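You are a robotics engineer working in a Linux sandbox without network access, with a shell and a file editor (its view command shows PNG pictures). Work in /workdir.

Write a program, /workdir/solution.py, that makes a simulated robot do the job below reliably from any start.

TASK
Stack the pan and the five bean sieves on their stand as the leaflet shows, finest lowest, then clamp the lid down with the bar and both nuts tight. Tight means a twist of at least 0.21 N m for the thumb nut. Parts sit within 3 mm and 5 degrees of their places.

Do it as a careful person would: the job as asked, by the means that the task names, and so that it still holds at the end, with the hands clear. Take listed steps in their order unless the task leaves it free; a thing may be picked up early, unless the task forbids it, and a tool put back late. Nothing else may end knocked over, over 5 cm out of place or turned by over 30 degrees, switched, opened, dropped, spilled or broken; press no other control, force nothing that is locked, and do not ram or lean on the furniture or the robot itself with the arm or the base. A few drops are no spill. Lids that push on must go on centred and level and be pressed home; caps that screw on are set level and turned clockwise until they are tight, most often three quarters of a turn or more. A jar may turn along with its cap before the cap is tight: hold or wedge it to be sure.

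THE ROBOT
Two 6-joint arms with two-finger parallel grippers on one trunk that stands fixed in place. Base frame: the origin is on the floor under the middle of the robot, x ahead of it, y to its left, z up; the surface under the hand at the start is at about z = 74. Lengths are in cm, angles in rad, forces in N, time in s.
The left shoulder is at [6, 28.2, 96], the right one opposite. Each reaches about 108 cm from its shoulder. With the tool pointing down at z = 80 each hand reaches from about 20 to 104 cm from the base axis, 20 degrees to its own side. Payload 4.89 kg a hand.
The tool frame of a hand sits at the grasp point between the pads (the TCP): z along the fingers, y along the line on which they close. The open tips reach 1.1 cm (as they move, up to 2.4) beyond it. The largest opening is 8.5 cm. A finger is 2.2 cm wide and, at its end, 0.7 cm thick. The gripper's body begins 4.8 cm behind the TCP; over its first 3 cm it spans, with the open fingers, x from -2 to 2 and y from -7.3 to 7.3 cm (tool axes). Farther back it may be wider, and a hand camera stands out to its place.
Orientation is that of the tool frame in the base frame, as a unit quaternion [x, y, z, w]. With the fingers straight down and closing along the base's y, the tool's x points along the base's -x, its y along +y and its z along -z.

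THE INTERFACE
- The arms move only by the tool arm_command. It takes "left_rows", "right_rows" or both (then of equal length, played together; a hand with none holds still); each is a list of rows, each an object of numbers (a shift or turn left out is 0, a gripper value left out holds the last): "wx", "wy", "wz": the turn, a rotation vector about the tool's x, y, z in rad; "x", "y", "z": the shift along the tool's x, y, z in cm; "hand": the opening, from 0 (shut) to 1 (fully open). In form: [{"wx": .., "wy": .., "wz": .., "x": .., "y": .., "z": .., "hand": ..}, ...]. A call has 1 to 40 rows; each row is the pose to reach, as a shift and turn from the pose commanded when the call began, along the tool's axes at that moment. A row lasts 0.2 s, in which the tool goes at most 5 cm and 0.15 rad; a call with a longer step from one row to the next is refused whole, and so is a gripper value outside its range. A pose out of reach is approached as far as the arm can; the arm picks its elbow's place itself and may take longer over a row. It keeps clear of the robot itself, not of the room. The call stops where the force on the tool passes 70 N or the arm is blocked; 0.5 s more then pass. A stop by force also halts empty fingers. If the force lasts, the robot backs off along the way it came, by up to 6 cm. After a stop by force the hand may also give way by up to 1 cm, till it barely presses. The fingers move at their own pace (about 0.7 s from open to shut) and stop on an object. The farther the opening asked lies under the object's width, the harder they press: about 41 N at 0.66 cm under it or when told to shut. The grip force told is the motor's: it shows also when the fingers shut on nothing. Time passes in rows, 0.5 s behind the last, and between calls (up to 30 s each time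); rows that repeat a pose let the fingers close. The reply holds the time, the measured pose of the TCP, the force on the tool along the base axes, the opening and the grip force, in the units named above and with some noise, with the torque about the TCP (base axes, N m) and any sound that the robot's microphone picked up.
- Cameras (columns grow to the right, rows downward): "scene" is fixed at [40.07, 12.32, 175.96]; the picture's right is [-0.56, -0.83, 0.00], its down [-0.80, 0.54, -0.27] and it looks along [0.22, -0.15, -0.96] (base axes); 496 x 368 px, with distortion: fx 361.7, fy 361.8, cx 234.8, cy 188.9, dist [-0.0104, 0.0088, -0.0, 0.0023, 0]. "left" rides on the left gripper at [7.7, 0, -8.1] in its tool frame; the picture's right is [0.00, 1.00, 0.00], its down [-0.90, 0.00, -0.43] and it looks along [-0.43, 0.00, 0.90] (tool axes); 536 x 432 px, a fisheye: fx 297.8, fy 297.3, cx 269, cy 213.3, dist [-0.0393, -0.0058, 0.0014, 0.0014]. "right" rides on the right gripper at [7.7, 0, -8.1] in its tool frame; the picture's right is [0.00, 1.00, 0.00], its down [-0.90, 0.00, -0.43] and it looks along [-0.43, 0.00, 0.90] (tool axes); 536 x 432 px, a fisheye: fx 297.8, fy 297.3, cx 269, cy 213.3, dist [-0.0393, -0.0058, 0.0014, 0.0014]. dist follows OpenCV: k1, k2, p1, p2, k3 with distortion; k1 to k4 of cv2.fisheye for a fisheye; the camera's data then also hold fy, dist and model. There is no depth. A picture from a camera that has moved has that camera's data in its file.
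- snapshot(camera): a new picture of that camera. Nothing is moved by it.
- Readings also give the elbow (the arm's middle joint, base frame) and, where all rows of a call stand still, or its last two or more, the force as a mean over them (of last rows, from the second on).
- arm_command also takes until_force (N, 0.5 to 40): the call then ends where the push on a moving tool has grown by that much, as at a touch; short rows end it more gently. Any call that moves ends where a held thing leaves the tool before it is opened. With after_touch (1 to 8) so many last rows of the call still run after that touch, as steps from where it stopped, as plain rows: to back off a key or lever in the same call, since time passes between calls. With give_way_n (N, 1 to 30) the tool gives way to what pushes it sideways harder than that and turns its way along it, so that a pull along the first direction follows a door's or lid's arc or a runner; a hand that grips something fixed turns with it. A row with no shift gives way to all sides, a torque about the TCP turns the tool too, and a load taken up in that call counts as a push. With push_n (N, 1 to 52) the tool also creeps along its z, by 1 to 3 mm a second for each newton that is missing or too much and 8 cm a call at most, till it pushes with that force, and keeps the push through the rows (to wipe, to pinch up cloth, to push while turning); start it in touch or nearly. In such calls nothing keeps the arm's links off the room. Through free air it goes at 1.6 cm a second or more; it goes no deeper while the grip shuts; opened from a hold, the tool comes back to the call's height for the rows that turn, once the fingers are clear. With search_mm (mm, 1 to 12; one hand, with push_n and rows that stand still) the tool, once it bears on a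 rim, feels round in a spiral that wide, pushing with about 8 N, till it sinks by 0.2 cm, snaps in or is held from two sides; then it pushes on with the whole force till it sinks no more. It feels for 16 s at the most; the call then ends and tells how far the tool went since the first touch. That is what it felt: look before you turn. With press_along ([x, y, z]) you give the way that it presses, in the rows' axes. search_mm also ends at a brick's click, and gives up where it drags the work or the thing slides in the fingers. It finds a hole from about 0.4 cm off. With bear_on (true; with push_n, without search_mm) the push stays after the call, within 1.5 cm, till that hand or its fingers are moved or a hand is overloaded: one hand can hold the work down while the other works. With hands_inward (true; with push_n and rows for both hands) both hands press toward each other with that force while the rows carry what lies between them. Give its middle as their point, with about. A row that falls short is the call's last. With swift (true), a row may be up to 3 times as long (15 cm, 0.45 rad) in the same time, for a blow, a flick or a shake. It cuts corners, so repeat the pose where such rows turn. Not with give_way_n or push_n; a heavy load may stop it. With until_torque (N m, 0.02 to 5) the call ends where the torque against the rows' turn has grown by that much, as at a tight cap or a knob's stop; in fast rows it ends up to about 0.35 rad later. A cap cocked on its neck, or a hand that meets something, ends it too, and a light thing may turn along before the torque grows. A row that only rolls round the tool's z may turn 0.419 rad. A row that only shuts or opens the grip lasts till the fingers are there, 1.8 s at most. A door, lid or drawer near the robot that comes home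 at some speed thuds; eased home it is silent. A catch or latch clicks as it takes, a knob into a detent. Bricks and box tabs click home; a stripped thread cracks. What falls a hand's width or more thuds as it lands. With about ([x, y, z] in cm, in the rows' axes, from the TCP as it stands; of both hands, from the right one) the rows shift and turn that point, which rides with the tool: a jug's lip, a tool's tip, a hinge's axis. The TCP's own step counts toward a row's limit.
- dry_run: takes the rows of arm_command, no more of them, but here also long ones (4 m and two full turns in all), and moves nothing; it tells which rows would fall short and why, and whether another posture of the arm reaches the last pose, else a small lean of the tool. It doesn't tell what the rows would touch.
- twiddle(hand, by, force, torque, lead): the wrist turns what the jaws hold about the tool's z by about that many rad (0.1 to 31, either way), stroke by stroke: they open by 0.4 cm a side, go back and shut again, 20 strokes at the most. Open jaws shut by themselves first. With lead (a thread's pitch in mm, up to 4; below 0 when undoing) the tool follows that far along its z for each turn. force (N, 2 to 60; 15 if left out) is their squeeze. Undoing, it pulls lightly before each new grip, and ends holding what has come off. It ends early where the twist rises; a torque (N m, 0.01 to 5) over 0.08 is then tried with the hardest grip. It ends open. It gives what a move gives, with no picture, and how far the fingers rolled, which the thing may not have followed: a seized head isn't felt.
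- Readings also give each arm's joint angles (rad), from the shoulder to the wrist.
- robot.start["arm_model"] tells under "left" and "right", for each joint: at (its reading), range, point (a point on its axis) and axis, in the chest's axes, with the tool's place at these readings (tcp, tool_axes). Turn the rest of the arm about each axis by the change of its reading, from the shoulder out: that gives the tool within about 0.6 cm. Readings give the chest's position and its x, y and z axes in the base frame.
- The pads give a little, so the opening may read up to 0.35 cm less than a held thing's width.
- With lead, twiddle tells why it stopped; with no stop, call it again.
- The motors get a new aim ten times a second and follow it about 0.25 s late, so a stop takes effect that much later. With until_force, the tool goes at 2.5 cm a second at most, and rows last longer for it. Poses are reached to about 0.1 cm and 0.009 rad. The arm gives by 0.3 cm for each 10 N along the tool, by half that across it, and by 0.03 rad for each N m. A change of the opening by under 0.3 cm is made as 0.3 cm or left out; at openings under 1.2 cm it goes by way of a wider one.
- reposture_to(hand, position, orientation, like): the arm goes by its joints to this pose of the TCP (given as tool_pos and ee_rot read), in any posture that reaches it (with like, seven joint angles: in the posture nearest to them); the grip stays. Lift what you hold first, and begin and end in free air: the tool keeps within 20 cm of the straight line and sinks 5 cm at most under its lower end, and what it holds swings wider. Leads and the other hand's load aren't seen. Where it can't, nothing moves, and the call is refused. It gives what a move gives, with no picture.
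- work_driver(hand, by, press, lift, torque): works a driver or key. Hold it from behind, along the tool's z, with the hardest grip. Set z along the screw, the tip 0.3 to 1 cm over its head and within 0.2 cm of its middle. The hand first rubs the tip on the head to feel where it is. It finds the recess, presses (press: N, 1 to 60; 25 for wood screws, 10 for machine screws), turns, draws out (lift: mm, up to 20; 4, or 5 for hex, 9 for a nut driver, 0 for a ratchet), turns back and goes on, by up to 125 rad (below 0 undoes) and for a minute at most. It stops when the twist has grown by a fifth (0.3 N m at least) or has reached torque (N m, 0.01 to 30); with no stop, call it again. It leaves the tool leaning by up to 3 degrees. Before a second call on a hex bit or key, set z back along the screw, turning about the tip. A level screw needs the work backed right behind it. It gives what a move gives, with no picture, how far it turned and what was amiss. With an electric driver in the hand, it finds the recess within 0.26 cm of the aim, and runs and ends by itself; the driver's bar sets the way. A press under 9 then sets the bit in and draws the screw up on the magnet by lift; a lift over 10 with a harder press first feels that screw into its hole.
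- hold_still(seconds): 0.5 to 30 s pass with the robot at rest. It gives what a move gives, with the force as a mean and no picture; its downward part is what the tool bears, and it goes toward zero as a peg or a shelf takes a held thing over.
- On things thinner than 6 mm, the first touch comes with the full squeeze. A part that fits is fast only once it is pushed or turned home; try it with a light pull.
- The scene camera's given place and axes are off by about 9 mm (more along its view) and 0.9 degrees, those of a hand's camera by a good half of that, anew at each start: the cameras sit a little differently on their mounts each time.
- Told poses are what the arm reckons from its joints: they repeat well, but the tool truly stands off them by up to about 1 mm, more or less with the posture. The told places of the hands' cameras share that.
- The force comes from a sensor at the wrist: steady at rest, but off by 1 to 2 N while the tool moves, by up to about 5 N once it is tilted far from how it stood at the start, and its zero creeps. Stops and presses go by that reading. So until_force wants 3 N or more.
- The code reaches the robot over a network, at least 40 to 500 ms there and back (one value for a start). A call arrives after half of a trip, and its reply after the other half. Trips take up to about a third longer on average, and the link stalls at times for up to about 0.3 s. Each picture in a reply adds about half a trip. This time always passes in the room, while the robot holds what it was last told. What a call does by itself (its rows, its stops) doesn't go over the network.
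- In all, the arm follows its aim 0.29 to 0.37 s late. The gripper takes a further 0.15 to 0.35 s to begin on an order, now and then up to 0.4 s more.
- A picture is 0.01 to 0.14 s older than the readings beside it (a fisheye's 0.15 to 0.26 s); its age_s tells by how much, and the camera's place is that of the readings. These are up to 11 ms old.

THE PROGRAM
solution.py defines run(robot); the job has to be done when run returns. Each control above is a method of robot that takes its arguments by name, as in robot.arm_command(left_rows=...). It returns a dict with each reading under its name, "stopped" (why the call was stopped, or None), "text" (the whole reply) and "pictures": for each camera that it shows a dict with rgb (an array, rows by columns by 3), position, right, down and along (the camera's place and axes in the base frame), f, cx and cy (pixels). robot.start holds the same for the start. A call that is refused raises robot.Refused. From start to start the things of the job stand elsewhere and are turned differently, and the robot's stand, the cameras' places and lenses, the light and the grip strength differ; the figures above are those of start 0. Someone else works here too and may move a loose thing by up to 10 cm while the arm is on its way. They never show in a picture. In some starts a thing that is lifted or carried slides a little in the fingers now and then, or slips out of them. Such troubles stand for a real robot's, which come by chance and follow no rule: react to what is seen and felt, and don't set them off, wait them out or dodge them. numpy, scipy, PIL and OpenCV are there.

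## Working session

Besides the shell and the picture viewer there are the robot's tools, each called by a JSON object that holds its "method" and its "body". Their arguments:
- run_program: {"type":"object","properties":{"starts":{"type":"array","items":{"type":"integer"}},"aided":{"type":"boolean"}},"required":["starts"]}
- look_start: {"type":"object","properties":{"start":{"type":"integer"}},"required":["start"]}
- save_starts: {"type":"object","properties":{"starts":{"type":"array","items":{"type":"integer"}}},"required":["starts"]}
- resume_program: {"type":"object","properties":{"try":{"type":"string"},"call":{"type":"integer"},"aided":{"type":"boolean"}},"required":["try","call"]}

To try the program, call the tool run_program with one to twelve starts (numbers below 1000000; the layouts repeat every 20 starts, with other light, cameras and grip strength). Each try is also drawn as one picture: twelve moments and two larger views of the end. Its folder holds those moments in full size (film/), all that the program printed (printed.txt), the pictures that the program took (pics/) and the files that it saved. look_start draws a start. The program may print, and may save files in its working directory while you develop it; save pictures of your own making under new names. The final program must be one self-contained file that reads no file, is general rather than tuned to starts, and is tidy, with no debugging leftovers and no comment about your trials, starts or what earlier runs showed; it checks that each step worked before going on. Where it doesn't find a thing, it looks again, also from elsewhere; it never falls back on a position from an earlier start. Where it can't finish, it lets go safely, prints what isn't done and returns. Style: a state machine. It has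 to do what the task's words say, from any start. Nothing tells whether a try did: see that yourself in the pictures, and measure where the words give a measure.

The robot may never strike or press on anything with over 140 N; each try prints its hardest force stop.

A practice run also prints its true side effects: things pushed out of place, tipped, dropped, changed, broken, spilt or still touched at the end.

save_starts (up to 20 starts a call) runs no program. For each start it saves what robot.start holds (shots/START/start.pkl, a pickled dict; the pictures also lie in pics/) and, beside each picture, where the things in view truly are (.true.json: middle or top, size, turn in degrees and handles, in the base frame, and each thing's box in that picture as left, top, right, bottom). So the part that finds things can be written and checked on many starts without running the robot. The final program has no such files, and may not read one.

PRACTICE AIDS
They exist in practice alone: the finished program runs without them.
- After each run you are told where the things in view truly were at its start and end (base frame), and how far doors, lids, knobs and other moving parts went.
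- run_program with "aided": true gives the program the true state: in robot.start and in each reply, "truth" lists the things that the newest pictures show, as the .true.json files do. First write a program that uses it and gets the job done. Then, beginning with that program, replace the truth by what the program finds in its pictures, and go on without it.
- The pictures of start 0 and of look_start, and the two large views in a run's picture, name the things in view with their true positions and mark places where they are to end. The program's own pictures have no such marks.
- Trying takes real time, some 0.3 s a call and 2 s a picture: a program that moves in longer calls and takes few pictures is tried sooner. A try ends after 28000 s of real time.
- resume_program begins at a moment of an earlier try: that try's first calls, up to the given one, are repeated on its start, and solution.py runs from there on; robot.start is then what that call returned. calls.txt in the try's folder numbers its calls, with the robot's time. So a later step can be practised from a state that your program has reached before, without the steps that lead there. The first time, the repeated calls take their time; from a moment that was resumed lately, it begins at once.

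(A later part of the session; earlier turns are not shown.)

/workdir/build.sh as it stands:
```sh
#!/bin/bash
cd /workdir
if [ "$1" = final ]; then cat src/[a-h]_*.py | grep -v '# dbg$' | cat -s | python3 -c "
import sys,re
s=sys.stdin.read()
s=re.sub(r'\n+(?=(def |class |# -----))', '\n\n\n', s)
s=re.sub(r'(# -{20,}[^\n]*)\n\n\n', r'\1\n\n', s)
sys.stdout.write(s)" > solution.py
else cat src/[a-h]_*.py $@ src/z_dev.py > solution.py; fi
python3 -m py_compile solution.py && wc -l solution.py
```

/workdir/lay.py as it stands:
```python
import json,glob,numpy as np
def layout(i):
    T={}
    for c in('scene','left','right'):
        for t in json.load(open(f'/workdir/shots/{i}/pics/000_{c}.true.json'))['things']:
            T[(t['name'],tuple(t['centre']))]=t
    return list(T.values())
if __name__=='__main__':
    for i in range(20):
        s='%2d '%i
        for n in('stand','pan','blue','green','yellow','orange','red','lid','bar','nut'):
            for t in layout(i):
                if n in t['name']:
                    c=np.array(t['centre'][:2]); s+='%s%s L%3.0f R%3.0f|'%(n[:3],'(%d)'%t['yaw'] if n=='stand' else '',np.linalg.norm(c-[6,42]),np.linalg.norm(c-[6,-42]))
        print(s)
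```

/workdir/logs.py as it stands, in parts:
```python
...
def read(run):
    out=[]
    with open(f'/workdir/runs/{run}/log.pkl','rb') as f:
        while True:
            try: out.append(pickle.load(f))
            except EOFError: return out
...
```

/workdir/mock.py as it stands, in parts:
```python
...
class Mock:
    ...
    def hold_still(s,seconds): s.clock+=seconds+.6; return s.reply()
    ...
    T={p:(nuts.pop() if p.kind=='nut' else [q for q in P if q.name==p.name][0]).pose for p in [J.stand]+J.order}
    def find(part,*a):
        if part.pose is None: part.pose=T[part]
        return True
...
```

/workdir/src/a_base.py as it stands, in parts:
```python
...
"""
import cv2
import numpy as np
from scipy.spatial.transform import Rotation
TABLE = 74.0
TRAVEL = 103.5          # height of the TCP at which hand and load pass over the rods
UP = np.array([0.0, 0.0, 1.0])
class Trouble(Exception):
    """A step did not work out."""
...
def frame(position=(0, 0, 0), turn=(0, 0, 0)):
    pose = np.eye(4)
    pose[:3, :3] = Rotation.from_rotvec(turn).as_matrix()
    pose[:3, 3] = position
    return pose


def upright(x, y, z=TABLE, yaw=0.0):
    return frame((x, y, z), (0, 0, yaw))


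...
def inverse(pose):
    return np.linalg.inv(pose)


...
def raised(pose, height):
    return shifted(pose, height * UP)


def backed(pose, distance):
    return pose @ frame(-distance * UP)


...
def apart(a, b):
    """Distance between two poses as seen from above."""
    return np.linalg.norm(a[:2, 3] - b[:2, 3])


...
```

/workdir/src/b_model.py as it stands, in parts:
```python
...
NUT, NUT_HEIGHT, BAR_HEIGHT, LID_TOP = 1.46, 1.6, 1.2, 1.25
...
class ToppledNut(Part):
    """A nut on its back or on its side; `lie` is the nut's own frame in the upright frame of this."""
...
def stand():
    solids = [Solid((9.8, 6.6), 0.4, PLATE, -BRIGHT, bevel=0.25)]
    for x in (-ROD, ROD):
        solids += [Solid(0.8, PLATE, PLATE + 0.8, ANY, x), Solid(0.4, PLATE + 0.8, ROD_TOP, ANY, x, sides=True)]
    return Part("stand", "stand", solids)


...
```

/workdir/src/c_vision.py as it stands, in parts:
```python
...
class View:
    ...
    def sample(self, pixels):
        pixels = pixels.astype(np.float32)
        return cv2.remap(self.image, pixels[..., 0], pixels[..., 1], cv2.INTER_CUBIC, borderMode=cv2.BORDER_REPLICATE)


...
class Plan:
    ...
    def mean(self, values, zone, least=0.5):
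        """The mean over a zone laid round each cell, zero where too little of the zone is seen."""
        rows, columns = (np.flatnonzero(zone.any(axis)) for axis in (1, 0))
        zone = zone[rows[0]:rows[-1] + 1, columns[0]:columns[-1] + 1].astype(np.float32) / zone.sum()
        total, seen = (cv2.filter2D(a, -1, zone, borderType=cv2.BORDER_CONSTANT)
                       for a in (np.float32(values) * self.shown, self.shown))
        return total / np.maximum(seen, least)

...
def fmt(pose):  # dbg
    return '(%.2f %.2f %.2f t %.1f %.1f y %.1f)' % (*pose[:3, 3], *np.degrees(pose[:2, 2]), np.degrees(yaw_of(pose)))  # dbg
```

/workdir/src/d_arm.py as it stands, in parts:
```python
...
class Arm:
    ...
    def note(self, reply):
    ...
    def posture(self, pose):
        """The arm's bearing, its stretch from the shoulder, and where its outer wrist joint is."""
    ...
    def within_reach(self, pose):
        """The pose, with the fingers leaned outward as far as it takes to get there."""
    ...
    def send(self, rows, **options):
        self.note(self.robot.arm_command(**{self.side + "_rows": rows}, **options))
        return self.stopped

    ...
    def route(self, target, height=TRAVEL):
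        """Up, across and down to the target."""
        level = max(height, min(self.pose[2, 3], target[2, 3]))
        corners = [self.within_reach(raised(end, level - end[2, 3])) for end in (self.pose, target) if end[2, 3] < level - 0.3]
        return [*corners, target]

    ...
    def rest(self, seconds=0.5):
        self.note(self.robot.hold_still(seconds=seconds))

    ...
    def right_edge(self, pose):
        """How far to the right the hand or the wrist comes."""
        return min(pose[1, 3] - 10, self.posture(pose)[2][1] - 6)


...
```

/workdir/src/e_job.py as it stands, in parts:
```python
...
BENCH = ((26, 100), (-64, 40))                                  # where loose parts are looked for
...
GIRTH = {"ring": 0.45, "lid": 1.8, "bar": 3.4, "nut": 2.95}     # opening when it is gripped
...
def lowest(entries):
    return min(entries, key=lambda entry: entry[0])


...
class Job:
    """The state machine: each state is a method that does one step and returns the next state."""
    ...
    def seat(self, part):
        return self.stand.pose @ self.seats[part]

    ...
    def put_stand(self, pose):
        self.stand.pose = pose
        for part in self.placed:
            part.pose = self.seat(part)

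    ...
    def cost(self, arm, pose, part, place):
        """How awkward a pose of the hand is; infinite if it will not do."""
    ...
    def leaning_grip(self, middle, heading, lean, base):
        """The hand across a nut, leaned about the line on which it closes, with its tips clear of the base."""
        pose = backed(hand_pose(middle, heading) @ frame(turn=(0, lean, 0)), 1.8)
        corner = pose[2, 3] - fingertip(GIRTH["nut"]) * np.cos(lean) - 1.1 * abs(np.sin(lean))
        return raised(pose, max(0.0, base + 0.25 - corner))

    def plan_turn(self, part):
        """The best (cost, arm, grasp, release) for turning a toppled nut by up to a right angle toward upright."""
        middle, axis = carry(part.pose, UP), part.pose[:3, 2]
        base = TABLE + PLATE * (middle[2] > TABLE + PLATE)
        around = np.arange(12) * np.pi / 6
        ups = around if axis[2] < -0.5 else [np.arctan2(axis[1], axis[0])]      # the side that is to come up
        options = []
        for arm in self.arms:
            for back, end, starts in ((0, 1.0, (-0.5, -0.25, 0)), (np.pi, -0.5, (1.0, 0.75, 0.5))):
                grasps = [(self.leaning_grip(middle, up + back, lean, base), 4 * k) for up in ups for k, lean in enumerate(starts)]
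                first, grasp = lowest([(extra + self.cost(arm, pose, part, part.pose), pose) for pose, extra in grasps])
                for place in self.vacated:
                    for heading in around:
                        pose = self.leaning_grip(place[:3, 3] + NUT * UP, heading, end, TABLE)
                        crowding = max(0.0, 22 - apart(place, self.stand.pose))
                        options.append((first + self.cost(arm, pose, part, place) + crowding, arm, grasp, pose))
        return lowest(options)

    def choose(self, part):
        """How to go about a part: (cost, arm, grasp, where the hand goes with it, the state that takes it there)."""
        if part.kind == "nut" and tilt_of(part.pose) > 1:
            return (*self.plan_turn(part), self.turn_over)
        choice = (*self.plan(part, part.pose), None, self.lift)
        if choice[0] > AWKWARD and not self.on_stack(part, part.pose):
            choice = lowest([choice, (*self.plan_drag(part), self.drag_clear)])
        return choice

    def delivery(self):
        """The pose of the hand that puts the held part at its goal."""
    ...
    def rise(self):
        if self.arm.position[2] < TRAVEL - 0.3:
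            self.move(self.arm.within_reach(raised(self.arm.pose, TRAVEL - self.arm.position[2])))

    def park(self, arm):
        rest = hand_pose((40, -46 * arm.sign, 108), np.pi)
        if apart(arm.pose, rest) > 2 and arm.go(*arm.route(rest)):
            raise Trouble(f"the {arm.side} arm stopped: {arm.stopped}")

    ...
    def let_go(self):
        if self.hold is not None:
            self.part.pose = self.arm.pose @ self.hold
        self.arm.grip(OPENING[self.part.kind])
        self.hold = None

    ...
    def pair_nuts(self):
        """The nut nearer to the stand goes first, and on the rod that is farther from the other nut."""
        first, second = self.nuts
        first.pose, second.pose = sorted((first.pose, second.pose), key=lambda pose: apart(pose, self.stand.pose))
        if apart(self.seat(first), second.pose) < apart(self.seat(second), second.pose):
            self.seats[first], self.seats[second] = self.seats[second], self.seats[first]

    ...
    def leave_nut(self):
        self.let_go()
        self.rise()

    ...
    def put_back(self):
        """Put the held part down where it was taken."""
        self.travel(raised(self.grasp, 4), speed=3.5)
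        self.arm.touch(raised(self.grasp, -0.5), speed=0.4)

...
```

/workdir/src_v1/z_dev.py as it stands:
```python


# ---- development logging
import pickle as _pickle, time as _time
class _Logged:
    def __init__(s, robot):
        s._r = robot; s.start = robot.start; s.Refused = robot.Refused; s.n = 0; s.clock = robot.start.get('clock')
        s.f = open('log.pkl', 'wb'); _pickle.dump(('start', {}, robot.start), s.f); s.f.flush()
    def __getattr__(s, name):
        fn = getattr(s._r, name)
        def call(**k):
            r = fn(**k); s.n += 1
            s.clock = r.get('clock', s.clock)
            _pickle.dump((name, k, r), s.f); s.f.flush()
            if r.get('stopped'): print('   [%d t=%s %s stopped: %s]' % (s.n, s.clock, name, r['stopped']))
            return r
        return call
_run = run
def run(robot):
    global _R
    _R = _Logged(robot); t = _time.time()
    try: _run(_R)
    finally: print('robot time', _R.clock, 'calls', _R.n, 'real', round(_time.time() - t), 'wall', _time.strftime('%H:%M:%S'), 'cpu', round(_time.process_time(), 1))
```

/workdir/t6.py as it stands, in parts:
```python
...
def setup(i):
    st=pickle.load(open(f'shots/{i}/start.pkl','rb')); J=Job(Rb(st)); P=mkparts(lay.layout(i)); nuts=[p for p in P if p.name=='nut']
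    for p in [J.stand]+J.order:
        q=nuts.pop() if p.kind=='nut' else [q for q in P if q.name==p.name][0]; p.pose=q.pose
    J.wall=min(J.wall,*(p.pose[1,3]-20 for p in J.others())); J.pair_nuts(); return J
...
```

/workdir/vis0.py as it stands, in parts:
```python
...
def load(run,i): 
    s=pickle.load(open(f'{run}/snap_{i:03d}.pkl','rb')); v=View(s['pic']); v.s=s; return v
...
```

```bash
cd /workdir && cat > src/t_turn.py <<'E'

# test only: begin with the stack finished, topple a nut, and let the program right it
import re as _re, pickle as _pk
FROM = '017_start52'
ATTEMPTS = 12
def _tell(job, what='thumb nut'):
    t = job.arm.robot.snapshot(camera='scene')['truth']; t = t['things'] if isinstance(t, dict) else t
    print('TRUTH', [(x['centre'], x['tilt']) for x in t if what in x['name']])
_init, _choose, _locate = Job.__init__, Job.choose, Job.locate
def _init2(self, robot):
    now = robot.start; robot.start = {**_pk.load(open('/workdir/runs/%s/log.pkl' % FROM, 'rb'))[2], **now}
    _init(self, robot); r = robot.hold_still(seconds=0.5)
    for a in self.arms: a.note(r)
def _survey(self):
    txt = open('/workdir/runs/%s/printed.txt' % FROM).read().split('== accept bar')[0]
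    for m in _re.finditer(r'mount (\w+) \[([^\]]+)\]', txt):
        a = self.arms[m[1] == 'right']; a.mount = np.array(m[2].split(), float); a.calibrated = True
    P = lambda m: upright(float(m[0]), float(m[1]), 74, np.radians(float(m[2])))
    pat = r' \(([-\d.]+) ([-\d.]+) 74.00 t 0.0 0.0 y ([-\d.]+)\)'
    self.placed = [*self.layers, self.bar]; self.put_stand(P(_re.findall('  stand' + pat, txt)[-1]))
    for p in self.nuts: p.pose = P(_re.findall('find ' + p.name + r' [\d.]+' + pat, txt)[-1])
    self.vacated = [P(_re.findall('find ' + p.name + r' [\d.]+' + pat, txt)[-1]) for p in self.placed]
    self.pair_nuts(); self.wrong = {self.nuts[0]: 2, self.nuts[1]: 1}
    return self.approach
def _choose2(self, part):
    if self.wrong[part] > 0:
        true = part.pose; part.pose = true @ frame(2 * UP, (0, np.pi, 0)); c = self.plan_turn(part); part.pose = true
        return (*c, self.turn_over)
    return _choose(self, part)
def _locate2(self):
    self.wrong[self.part] -= 1; self.rise(); _tell(self)
    return _locate(self)
def _sight(self):
    print('RECOVERED'); self.put_back(); self.let_go(); self.rise(); _tell(self)
    if self.part is self.nuts[1]: return None
    self.order.remove(self.part); self.order.append(self.part)
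    return self.approach
Job.__init__, Job.survey, Job.choose, Job.locate, Job.sight = _init2, _survey, _choose2, _locate2, _sight
E
./build.sh src/t_turn.py; python3 - <<'E'
import sys; sys.path.insert(0,'/workdir')
from t6 import *
for i in (12,0,7,14):
    J=setup(i); J.vacated=[p.pose for p in J.layers+[J.bar]]; J.placed=J.layers+[J.bar]; J.put_stand(J.stand.pose)
    for p in J.nuts:
        base=p.pose
        for lie,yaw in [(ToppledNut.OVER,0)]+[(ToppledNut.SIDE,y) for y in (0,1.5,3,4.5)]:
            p.pose=base@frame(turn=yaw*UP)@lie; t=time.time(); c,a,g,r=J.plan_turn(p)
            print(i,p.name,'%.0f'%apart(base,J.stand.pose),yaw,'%.1f'%c,a.side,fmt(g),fmt(r),'axis after %.2f'%(r@inverse(g)@p.pose)[2,2],'%.1fs'%(time.time()-t))
        p.pose=base
E
```

```text
1671 solution.py
12 first nut 15 0 2.7 left (53.85 -7.97 76.78 t 23.8 -13.7 y 150.0) (38.90 9.21 76.43 t -0.0 -48.2 y -90.0) axis after -0.07 1.6s
12 first nut 15 0 3.0 left (55.86 -7.55 76.43 t -40.0 -27.0 y -146.0) (38.15 8.13 77.04 t 23.8 -13.7 y 150.0) axis after 1.00 1.1s
12 first nut 15 1.5 2.8 left (54.17 -7.65 77.04 t 13.7 -23.8 y 119.9) (38.90 9.21 76.43 t -0.0 -48.2 y -90.0) axis after 1.00 1.0s
12 first nut 15 3 11.0 left (54.20 -8.59 77.20 t 12.8 6.2 y -154.1) (38.90 9.21 76.43 t -0.0 -48.2 y -90.0) axis after 0.95 1.1s
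12 first nut 15 4.5 10.5 left (54.77 -8.81 77.20 t -5.3 13.2 y -68.2) (38.90 9.21 76.43 t -0.0 -48.2 y -90.0) axis after 0.95 1.1s
12 second nut 19 0 3.0 right (64.46 -28.79 76.41 t -24.1 -41.8 y -120.0) (52.34 -43.50 77.04 t 27.5 -0.0 y 180.0) axis after -0.07 1.6s
12 second nut 19 0 3.2 right (65.21 -30.26 76.43 t -47.9 5.0 y 174.0) (52.34 -43.50 77.04 t 27.5 -0.0 y 180.0) axis after 1.00 1.0s
12 second nut 19 1.5 5.0 left (63.96 -28.61 76.43 t -8.4 -47.5 y -100.1) (38.15 8.13 77.04 t 23.8 -13.7 y 150.0) axis after 1.00 1.1s
12 second nut 19 3 14.5 right (63.70 -30.10 77.26 t 0.0 0.0 y 165.9) (54.51 -42.74 76.43 t -41.8 -24.1 y -150.0) axis after 0.84 1.2s
12 second nut 19 4.5 4.0 right (63.43 -30.92 77.04 t 8.6 26.1 y -108.2) (54.51 -42.74 76.43 t -41.8 -24.1 y -150.0) axis after 1.00 1.1s
0 first nut 19 0 2.9 left (52.45 1.23 76.78 t 23.8 -13.7 y 150.0) (55.00 16.11 76.43 t -0.0 -48.2 y -90.0) axis after -0.07 1.4s
0 first nut 19 0 3.3 left (51.88 0.07 76.43 t 42.2 23.4 y 29.0) (54.25 15.03 77.04 t 23.8 -13.7 y 150.0) axis after 1.00 0.9s
0 first nut 19 1.5 8.4 right (53.56 0.02 77.04 t -11.6 24.9 y -65.1) (68.51 -45.14 76.43 t -41.8 -24.1 y -150.0) axis after 1.00 1.0s
0 first nut 19 3 5.4 left (54.62 1.34 76.43 t -45.0 -17.2 y -159.1) (54.25 15.03 77.04 t 23.8 -13.7 y 150.0) axis after 1.00 0.8s
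0 first nut 19 4.5 3.1 left (52.76 2.25 76.43 t 14.0 -46.1 y -73.2) (54.25 15.03 77.04 t 23.8 -13.7 y 150.0) axis after 1.00 0.9s
0 second nut 30 0 2.5 right (41.50 -23.11 76.41 t 0.0 48.2 y 90.0) (66.45 -45.47 77.04 t 23.8 -13.7 y 150.0) axis after -0.07 1.3s
0 second nut 30 0 2.9 right (41.55 -20.09 76.43 t -1.7 -48.2 y -92.0) (66.45 -45.47 77.04 t 23.8 -13.7 y 150.0) axis after 1.00 0.9s
0 second nut 30 1.5 3.0 right (40.64 -21.51 77.04 t 27.3 -2.9 y 173.9) (68.51 -45.14 76.43 t -41.8 -24.1 y -150.0) axis after 1.00 0.9s
0 second nut 30 3 2.3 right (41.23 -23.09 76.43 t 8.5 47.5 y 79.9) (66.45 -45.47 77.04 t 23.8 -13.7 y 150.0) axis after 1.00 0.9s
0 second nut 30 4.5 2.8 right (42.97 -21.97 76.43 t -46.7 11.8 y 165.8) (66.45 -45.47 77.04 t 23.8 -13.7 y 150.0) axis after 1.00 0.8s
7 first nut 18 0 2.4 right (46.74 -6.60 76.78 t 27.5 -0.0 y 180.0) (34.20 -6.11 76.43 t 0.0 48.2 y 90.0) axis after -0.07 1.6s
7 first nut 18 0 2.8 right (47.01 -5.21 76.43 t 18.8 -44.4 y -67.0) (33.45 -5.03 77.04 t 23.8 13.7 y -150.0) axis after 1.00 1.0s
7 first nut 18 1.5 3.3 left (46.17 -7.09 76.43 t 45.6 15.7 y 18.9) (33.77 -3.85 77.04 t 13.7 -23.8 y 120.0) axis after 1.00 1.0s
7 first nut 18 3 9.4 right (47.71 -7.03 77.20 t -3.6 13.7 y -75.1) (34.20 -6.11 76.43 t 0.0 48.2 y 90.0) axis after 0.95 1.0s
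7 first nut 18 4.5 6.3 left (48.45 -6.44 77.04 t -27.0 -5.2 y 10.8) (34.96 -3.29 76.43 t -24.1 -41.8 y -120.0) axis after 1.00 1.1s
7 second nut 20 0 1.9 right (44.75 -36.17 76.78 t 23.8 -13.7 y 150.0) (34.20 -6.11 76.43 t 0.0 48.2 y 90.0) axis after -0.07 1.5s
7 second nut 20 0 7.1 right (45.62 -36.17 77.20 t -3.9 -13.6 y 74.0) (34.20 -6.11 76.43 t 0.0 48.2 y 90.0) axis after 0.95 1.0s
7 second nut 20 1.5 1.8 right (44.69 -36.30 77.04 t 25.8 -9.4 y 159.9) (34.20 -6.11 76.43 t 0.0 48.2 y 90.0) axis after 1.00 1.1s
7 second nut 20 3 3.6 right (45.15 -37.39 77.04 t 11.2 25.1 y -114.1) (34.20 -6.11 76.43 t 0.0 48.2 y 90.0) axis after 1.00 1.0s
7 second nut 20 4.5 6.2 right (46.84 -37.32 76.43 t -42.5 22.8 y 151.8) (33.45 -5.03 77.04 t 23.8 13.7 y -150.0) axis after 1.00 1.0s
14 first nut 15 0 2.9 left (58.70 3.01 76.41 t -0.0 -48.2 y -90.0) (42.55 8.03 77.04 t 23.8 -13.7 y 150.0) axis after -0.07 1.4s
14 first nut 15 0 inf left (59.50 1.18 77.04 t -25.5 10.3 y -22.0) (61.69 -44.60 76.43 t 48.2 0.0 y 0.0) axis after 1.00 1.0s
14 first nut 15 1.5 2.9 left (59.37 2.86 76.43 t -21.2 -43.3 y -116.1) (42.55 8.03 77.04 t 23.8 -13.7 y 150.0) axis after 1.00 1.0s
14 first nut 15 3 4.0 left (57.95 1.93 77.04 t 23.8 -13.8 y 149.9) (43.30 9.11 76.43 t -0.0 -48.2 y -90.0) axis after 1.00 1.1s
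14 first nut 15 4.5 14.4 left (58.70 1.50 77.26 t 0.0 0.0 y -124.2) (43.30 9.11 76.43 t -0.0 -48.2 y -90.0) axis after 0.84 1.0s
14 second nut 19 0 1.9 right (51.94 -31.30 76.78 t 27.5 -0.0 y 180.0) (37.30 -13.31 76.43 t 0.0 48.2 y 90.0) axis after -0.07 1.4s
14 second nut 19 0 4.3 right (53.44 -31.88 77.04 t -20.4 18.4 y -42.0) (37.30 -13.31 76.43 t 0.0 48.2 y 90.0) axis after 1.00 1.0s
14 second nut 19 1.5 inf left (53.42 -30.70 77.04 t -19.8 -19.1 y 43.9) (61.69 -44.60 76.43 t 48.2 0.0 y 0.0) axis after 1.00 1.1s
14 second nut 19 3 3.7 right (52.25 -30.64 77.04 t 17.6 -21.1 y 129.9) (37.30 -13.31 76.43 t 0.0 48.2 y 90.0) axis after 1.00 0.9s
14 second nut 19 4.5 2.1 right (51.57 -32.19 76.43 t 39.1 28.2 y 35.8) (36.55 -12.23 77.04 t 23.8 13.7 y -150.0) axis after 1.00 1.1s
```

```bash
cd /workdir && python3 - <<'E'
p='src/e_job.py'; s=open(p).read()
old=s[s.index("        options = []\n        for arm in self.arms:\n            for back, end"):s.index("    def choose(")]
new='''        places = [(max(0.0, 22 - apart(place, self.stand.pose)) + 0.15 * np.linalg.norm(place[:2, 3] - np.mean(BENCH, 1)), place)
                  for place in self.vacated]
        options = [(np.inf, None, None, None)]
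        for arm in self.arms:
            for back, start, end in ((0, -0.5, 1.0), (np.pi, 1.0, -0.5)):
                grasps = [(24 * lack, self.leaning_grip(middle, up + back, start + lack * (end - start), base))
                          for up in ups for lack in np.linspace(0, 0.5, 4)]
                first, grasp = lowest([(extra + self.cost(arm, pose, part, part.pose), pose) for extra, pose in grasps])
                for (extra, place), heading in product(places, around):
                    pose = self.leaning_grip(place[:3, 3] + NUT * UP, heading, end, TABLE)
                    options.append((first + extra + self.cost(arm, pose, part, place), arm, grasp, pose))
        return lowest(options)

'''
s=s.replace(old,new); open(p,'w').write(s)
p='src/a_base.py'; s=open(p).read()
s=s.replace("import cv2\n","from itertools import product\n\nimport cv2\n"); open(p,'w').write(s)
p='src/d_arm.py'; s=open(p).read()
s=s.replace("return min(pose[1, 3] - 10, self.posture(pose)[2][1] - 6)","return min(pose[1, 3] - 10, backed(pose, self.WRIST)[1, 3] - 10, self.posture(pose)[2][1] - 6)"); open(p,'w').write(s)
E
./build.sh src/t_turn.py
```

```text
1674 solution.py
```

{"method": "resume_program", "body": {"try": "017_start52", "call": 207, "aided": true}}

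```text
start 52: the program ran to its end; ended at 683 s after 151 calls; force stops 0; side effects: none; picture: runs/018_start52/film.png
truly, at the start (base frame, cm): sieve stand middle [46.3, -21.4, 85.1], turned 169.0 degrees; silver catch pan middle [72.6, -29.1, 75.8], turned 88.0 degrees; blue sieve middle [56.2, 20.4, 75.8], turned -2.0 degrees; green sieve middle [53.2, -43.5, 75.8], turned 34.0 degrees; yellow sieve middle [76.6, 19.6, 75.8], turned 77.0 degrees; orange sieve middle [68.4, 3.0, 75.8], turned -100.0 degrees; red sieve middle [51.8, 6.3, 75.8], turned -70.0 degrees; sieve lid middle [69.0, -14.5, 75.7], turned -35.0 degrees; black clamp bar middle [38.9, 7.7, 74.6], turned -83.0 degrees; thumb nut middle [63.7, -30.1, 74.8], turned -6.0 degrees; thumb nut middle [54.6, -8.4, 74.8], turned 34.0 degrees; cork stopper middle [55.5, 30.0, 75.1], turned 90.0 degrees; cork stopper middle [62.3, 30.0, 75.1], turned 90.0 degrees; cork stopper middle [55.5, 36.8, 75.1], turned 90.0 degrees; cork stopper middle [62.3, 36.8, 75.1], turned 90.0 degrees; cork stopper middle [69.1, 30.0, 75.1], turned 90.0 degrees
truly, at the end (base frame, cm): sieve stand middle [46.3, -21.4, 85.1], turned 169.0 degrees; silver catch pan middle [46.3, -21.4, 77.8], turned 93.0 degrees; blue sieve middle [46.2, -21.4, 80.6], turned -43.0 degrees; green sieve middle [46.3, -21.4, 83.4], turned 50.0 degrees; yellow sieve middle [46.3, -21.5, 86.2], turned 37.0 degrees; orange sieve middle [46.2, -21.4, 89.0], turned -126.0 degrees; red sieve middle [46.3, -21.4, 91.8], turned -95.0 degrees; sieve lid middle [46.4, -21.4, 94.5], turned -31.0 degrees; black clamp bar middle [46.3, -21.4, 94.6], turned 168.0 degrees; thumb nut middle [72.6, -28.8, 74.8], turned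 -14.0 degrees; thumb nut middle [69.1, -14.5, 74.8], turned 135.0 degrees; sieve leaflet middle [89.9, -10.0, 87.3], turned -90.0 degrees; cork stopper middle [55.5, 36.8, 75.1], turned 90.0 degrees; cork stopper middle [55.5, 30.0, 75.1], turned 90.0 degrees; oak display block middle [59.5, 60.2, 75.6], turned -90.0 degrees; cork stopper middle [62.3, 36.8, 75.1], turned 90.0 degrees
3 25 27 81 77 35
        toppled 0.33 (67.16 -1.29 74.00 t 0.0 0.0 y 0.0) 0.30 0 0 0 0 0 0 0 0 0 0 0 0 0 0 0 0 0 0
      find second nut 0.80 (67.45 3.75 75.46 t 27.9 -50.1 y -60.9)
      grasp right (68.67 1.56 76.43 t -23.4 42.1 y 119.1) cost 6.9 moved 0.39 gap 4.66 turn_over (71.89 -29.43 77.04 t 23.8 13.7 y -150.0)
        toppled 0.64 (67.93 2.85 74.00 t 0.0 0.0 y -55.8) 1.00 42 28 23 27 33 25 29 38 37 23 31 34 25 17 29 77 83 31
      find second nut 0.81 (67.37 3.67 75.46 t 32.2 -47.4 y -55.8)
      grasp right (68.78 1.59 76.43 t -27.1 39.9 y 124.2) cost 6.8 moved 0.11 gap 5.07 turn_over (71.89 -29.43 77.04 t 23.8 13.7 y -150.0)
== take second nut right t 627.3 call 123
      grip 2.91 [-4.32  3.07  3.27] (68.79 1.61 76.47 t -27.2 39.8 y 124.3)
== turn_over second nut right t 634.0 call 126
   [130 t=647.2 stopped in row 15 (right hand): the force on the tool changed by as much as was asked; the]
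      laid (71.92 -29.41 76.56 t 24.0 13.8 y -149.9) (71.89 -29.43 77.04 t 23.8 13.7 y -150.0) 2.91 [-1.3 -0.7  2.6]
== _locate2 second nut right t 650.7 call 132
TRUTH [([72.7, -29.0, 74.8], 0), ([69.1, -14.5, 74.8], 0)]
        toppled 1.00 (72.65 -28.84 74.00 t 0.0 0.0 y 0.0) 1.00 92 57 42 52 49 36 28 37 42 46 46 48 40 37 35 32 49 52
        toppled 0.47 (84.24 -29.09 74.00 t 0.0 0.0 y 74.0) 1.00 25 28 19 22 22 39 18 13 19 31 27 17 12 21 19 26 30 36
      find second nut 0.89 (72.65 -28.84 74.00 t 0.0 0.0 y 0.0)
== approach second nut right t 656.6 call 137
        toppled 1.00 (72.69 -28.85 74.00 t 0.0 0.0 y 0.0) 1.00 95 39 34 35 35 31 33 21 25 35 25 29 29 33 23 29 38 29
        toppled 0.62 (84.56 -24.26 74.00 t 0.0 0.0 y 0.0) 1.00 13 19 9 7 11 9 6 0 2 4 0 0 0 0 6 0 13 12
      find second nut 0.91 (72.69 -28.85 74.00 t 0.0 0.0 y 0.0)
      grasp right (72.69 -28.85 76.80 t 0.0 0.0 y -165.0) cost 5.1 moved 0.04 gap 4.53 lift False
== take second nut right t 661.3 call 140
      grip 3.01 [-0.64 -0.02  0.63] (72.72 -28.87 76.74 t -0.1 -0.2 y -165.1)
== lift second nut right t 668.4 call 143
      in hand second nut (0.03 0.14 2.74 t 0.1 -0.2 y -165.1) 0.97 | loose (0.01 0.15 2.75 t 0.8 -0.7 y -165.0) 0.97 
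== _sight second nut right t 671.4 call 146
RECOVERED
   [148 t=679.0 stopped in row 14 (right hand): the force on the tool changed by as much as was asked; the]
TRUTH [([72.6, -28.8, 74.8], 0), ([69.1, -14.5, 74.8], 0)]
Not done: the second nut is not in place; the first nut is not in place.
robot time 683.2 calls 151 real 532 wall 02:05:49 cpu 25.5
```

```bash
cd /workdir && grep -E "TRUTH|grasp|laid|grip|nut: |find|RECOV|stopped" runs/018_start52/printed.txt | cut -c1-190
```

```text
      find first nut 0.92 (54.66 -8.49 74.00 t 0.0 0.0 y 0.0)
      grasp left (55.42 -7.18 76.41 t -24.1 -41.8 y -120.0) cost 5.0 moved 0.22 gap 5.90 turn_over (68.20 -14.02 77.04 t 23.8 -13.7 y 150.0)
      grip 3.01 [-2.9  -0.87  0.63] (55.41 -7.15 76.41 t -24.1 -41.6 y -120.0)
   [12 t=371.1 stopped in row 12 (left hand): the force on the tool changed by as much as was asked; the ]
      laid (68.22 -13.96 77.14 t 24.0 -13.5 y 150.0) (68.20 -14.02 77.04 t 23.8 -13.7 y 150.0) 3.01 [-0.9  0.3  2.9]
TRUTH [([63.7, -30.1, 74.8], 0), ([69.2, -14.9, 75.5], 90)]
      find first nut 0.48 (68.75 -14.47 74.00 t 0.0 0.0 y 0.0)
      find first nut 0.80 (70.14 -15.47 75.46 t -48.1 31.2 y 147.0)
      grasp left (67.78 -14.00 74.60 t 43.0 -26.2 y -38.4) cost 5.5 moved 0.22 gap 0.00 turn_over (69.71 -13.14 76.43 t -24.1 -41.8 y -120.0)
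      find first nut 0.85 (69.81 -15.12 75.46 t -50.4 27.3 y 151.6)
      grasp right (69.69 -15.06 77.04 t -24.2 13.1 y -28.4) cost 6.6 moved 0.48 gap 8.95 turn_over (68.95 -15.96 76.43 t 0.0 48.2 y 90.0)
      grip 2.96 [-1.96  1.8   1.29] (69.63 -15.07 77.03 t -24.2 12.6 y -28.4)
   [37 t=437.1 stopped in row 14 (right hand): the force on the tool changed by as much as was asked; the]
      laid (68.97 -15.94 76.19 t -0.0 48.2 y 90.1) (68.95 -15.96 76.43 t 0.0 48.2 y 90.0) 2.91 [-4.5  1.9  5.8]
TRUTH [([63.7, -30.1, 74.8], 0), ([69.0, -14.4, 74.8], 180)]
      find first nut 0.92 (68.83 -14.31 74.00 t 0.0 0.0 y 0.0)
      find first nut 0.81 (68.95 -14.32 75.60 t 0.0 0.0 y 180.0)
      grasp right (68.95 -14.32 72.80 t -0.0 0.0 y -15.0) cost 7.1 moved 0.12 gap 0.00 lift False
      find first nut 0.84 (69.16 -14.55 75.60 t 0.0 0.0 y 180.0)
      grasp left (68.41 -14.12 76.78 t 23.8 -13.7 y 150.0) cost 5.5 moved 0.32 gap 6.03 turn_over (69.71 -13.14 76.43 t -24.1 -41.8 y -120.0)
      grip 2.91 [-0.68  0.32  1.24] (68.40 -14.16 76.80 t 23.7 -13.9 y 149.7)
   [58 t=485.1 stopped in row 13 (left hand): the force on the tool changed by as much as was asked; the ]
      laid (69.68 -13.08 76.30 t -24.0 -41.9 y -119.8) (69.71 -13.14 76.43 t -24.1 -41.8 y -120.0) 2.91 [-2.8 -1.6  2.3]
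TRUTH [([63.7, -30.1, 74.8], 0), ([68.8, -14.7, 75.5], 90)]
      find first nut 0.60 (69.12 -13.73 75.46 t -25.1 -51.5 y -115.9)
      find first nut 0.80 (69.21 -13.90 75.46 t -28.1 -49.9 y -119.4)
      grasp right (67.98 -16.09 76.43 t 23.6 42.0 y 60.6) cost 8.3 moved 0.11 gap 0.75 turn_over (69.38 -15.20 77.04 t -13.7 23.8 y -60.0)
      grip 2.88 [-3.87  0.15  4.9 ] (67.98 -16.11 76.42 t 23.5 42.0 y 60.4)
   [77 t=533.4 stopped in row 15 (right hand): the force on the tool changed by as much as was asked; the]
      laid (69.43 -15.24 76.60 t -13.7 23.8 y -59.9) (69.38 -15.20 77.04 t -13.7 23.8 y -60.0) 2.88 [-2.6  1.5  3.3]
TRUTH [([63.7, -30.1, 74.8], 0), ([69.0, -14.5, 74.8], 0)]
      find first nut 0.88 (69.00 -14.40 74.00 t 0.0 0.0 y 0.0)
      find first nut 0.87 (68.99 -14.42 74.00 t 0.0 0.0 y 0.0)
      grasp right (68.99 -14.42 76.80 t 0.0 0.0 y -165.0) cost 7.0 moved 0.02 gap 1.43 lift False
      grip 3.01 [-0.53  0.11  0.51] (69.01 -14.42 76.85 t -0.2 -0.3 y -164.9)
RECOVERED
   [95 t=566.6 stopped in row 14 (right hand): the force on the tool changed by as much as was asked; the]
TRUTH [([63.7, -30.1, 74.8], 0), ([69.1, -14.5, 74.8], 0)]
      find second nut 0.93 (63.71 -29.97 74.00 t 0.0 0.0 y 0.0)
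      grasp right (63.28 -30.72 76.78 t 13.7 23.8 y -120.0) cost 6.5 moved 0.01 gap 3.38 turn_over (69.26 1.63 76.43 t -24.1 41.8 y 120.0)
      grip 2.96 [-2.47 -0.64  3.3 ] (63.29 -30.68 76.78 t 13.5 23.6 y -120.1)
   [108 t=596.1 stopped in row 13 (right hand): the force on the tool changed by as much as was asked; the]
      laid (69.23 1.63 76.34 t -24.1 41.7 y 120.3) (69.26 1.63 76.43 t -24.1 41.8 y 120.0) 2.96 [-3.9  3.6  4.6]
TRUTH [([67.8, 2.9, 75.4], 90), ([69.1, -14.5, 74.8], 0)]
      find second nut 0.68 (67.40 3.43 75.46 t 37.9 -43.0 y -48.6)
      find second nut 0.80 (67.45 3.75 75.46 t 27.9 -50.1 y -60.9)
      grasp right (68.67 1.56 76.43 t -23.4 42.1 y 119.1) cost 6.9 moved 0.39 gap 4.66 turn_over (71.89 -29.43 77.04 t 23.8 13.7 y -150.0)
      find second nut 0.81 (67.37 3.67 75.46 t 32.2 -47.4 y -55.8)
      grasp right (68.78 1.59 76.43 t -27.1 39.9 y 124.2) cost 6.8 moved 0.11 gap 5.07 turn_over (71.89 -29.43 77.04 t 23.8 13.7 y -150.0)
      grip 2.91 [-4.32  3.07  3.27] (68.79 1.61 76.47 t -27.2 39.8 y 124.3)
   [130 t=647.2 stopped in row 15 (right hand): the force on the tool changed by as much as was asked; the]
      laid (71.92 -29.41 76.56 t 24.0 13.8 y -149.9) (71.89 -29.43 77.04 t 23.8 13.7 y -150.0) 2.91 [-1.3 -0.7  2.6]
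TRUTH [([72.7, -29.0, 74.8], 0), ([69.1, -14.5, 74.8], 0)]
      find second nut 0.89 (72.65 -28.84 74.00 t 0.0 0.0 y 0.0)
      find second nut 0.91 (72.69 -28.85 74.00 t 0.0 0.0 y 0.0)
      grasp right (72.69 -28.85 76.80 t 0.0 0.0 y -165.0) cost 5.1 moved 0.04 gap 4.53 lift False
      grip 3.01 [-0.64 -0.02  0.63] (72.72 -28.87 76.74 t -0.1 -0.2 y -165.1)
RECOVERED
   [148 t=679.0 stopped in row 14 (right hand): the force on the tool changed by as much as was asked; the]
TRUTH [([72.6, -28.8, 74.8], 0), ([69.1, -14.5, 74.8], 0)]
```

```bash
cd /workdir && cat > src/t_drop.py <<'E'

# test only: let parts go on their way, to see how they land and whether they are found again
import random as _random
def _tell(job):
    t = job.arm.robot.snapshot(camera='scene')['truth']; t = t['things'] if isinstance(t, dict) else t
    name = {'pan': 'catch pan', 'lid': 'sieve lid', 'bar': 'clamp bar'}.get(job.part.name, 'thumb nut' if job.part.kind == 'nut' else job.part.name + ' sieve')
    print('TRUTH', [(x['centre'], x['tilt']) for x in t if name in x['name']])
_sight0, _survey0 = Job.sight, Job.survey
def _sight(self):
    arm = self.arm
    if not self.todo.get(self.part):
        return _sight0(self)
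    k = self.todo[self.part].pop(); self.attempts[self.part] = 0
    self.goal = self.seat(self.part); release = self.delivery()
    trace = arm.trace(arm.route(arm.within_reach(raised(release, TRAVEL - release[2, 3]))), 3.5)
    k = min(k, len(trace) - 5)
    rows = arm.rows(trace)[:k + 3]
    for r in rows[k - 2:]: r['hand'] = (GIRTH[self.part.kind] + 0.9) / 8.5
    print('DROP', self.part.name, 'from', fmt(self.part.pose), 'row', k, 'at', trace[k][:3].round(1), 'stand', fmt(self.stand.pose))
    arm.send(rows); arm.rest(1.5); self.let_go(); self.rise()
    if self.part.kind == 'nut': self.park(arm)
    _tell(self)
    raise Trouble('dropped')
def _survey(self):
    nxt = _survey0(self)
    _random.seed(int(self.stand.pose[0, 3] * 70))
    R = _random.randint
    self.todo = {p: [R(8, 14)] for p in [self.layers[0], self.layers[-1], *_random.sample(self.layers[1:-1], 2)]}
    self.todo[self.bar] = [R(5, 12)]
    for p in self.nuts: self.todo[p] = [R(4, 12), R(4, 12)]
    return nxt
def _run_down(self):
    self.leave_nut()
    return self.finish if len(self.threads) == 2 else self.approach
Job.sight, Job.survey, Job.run_down = _sight, _survey, _run_down
E
./build.sh src/t_drop.py; sed -i 's/^    def find(part,\*a):/    def find(part,*a):/' mock.py; python3 mock.py 12 2>&1 | tail -3
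```

```text
1671 solution.py
== finish second nut right t 485.49999999998437 call 181
Done: pan, sieves and lid are stacked, and the bar is clamped with both nuts tight.
490.5999999999841 182
```

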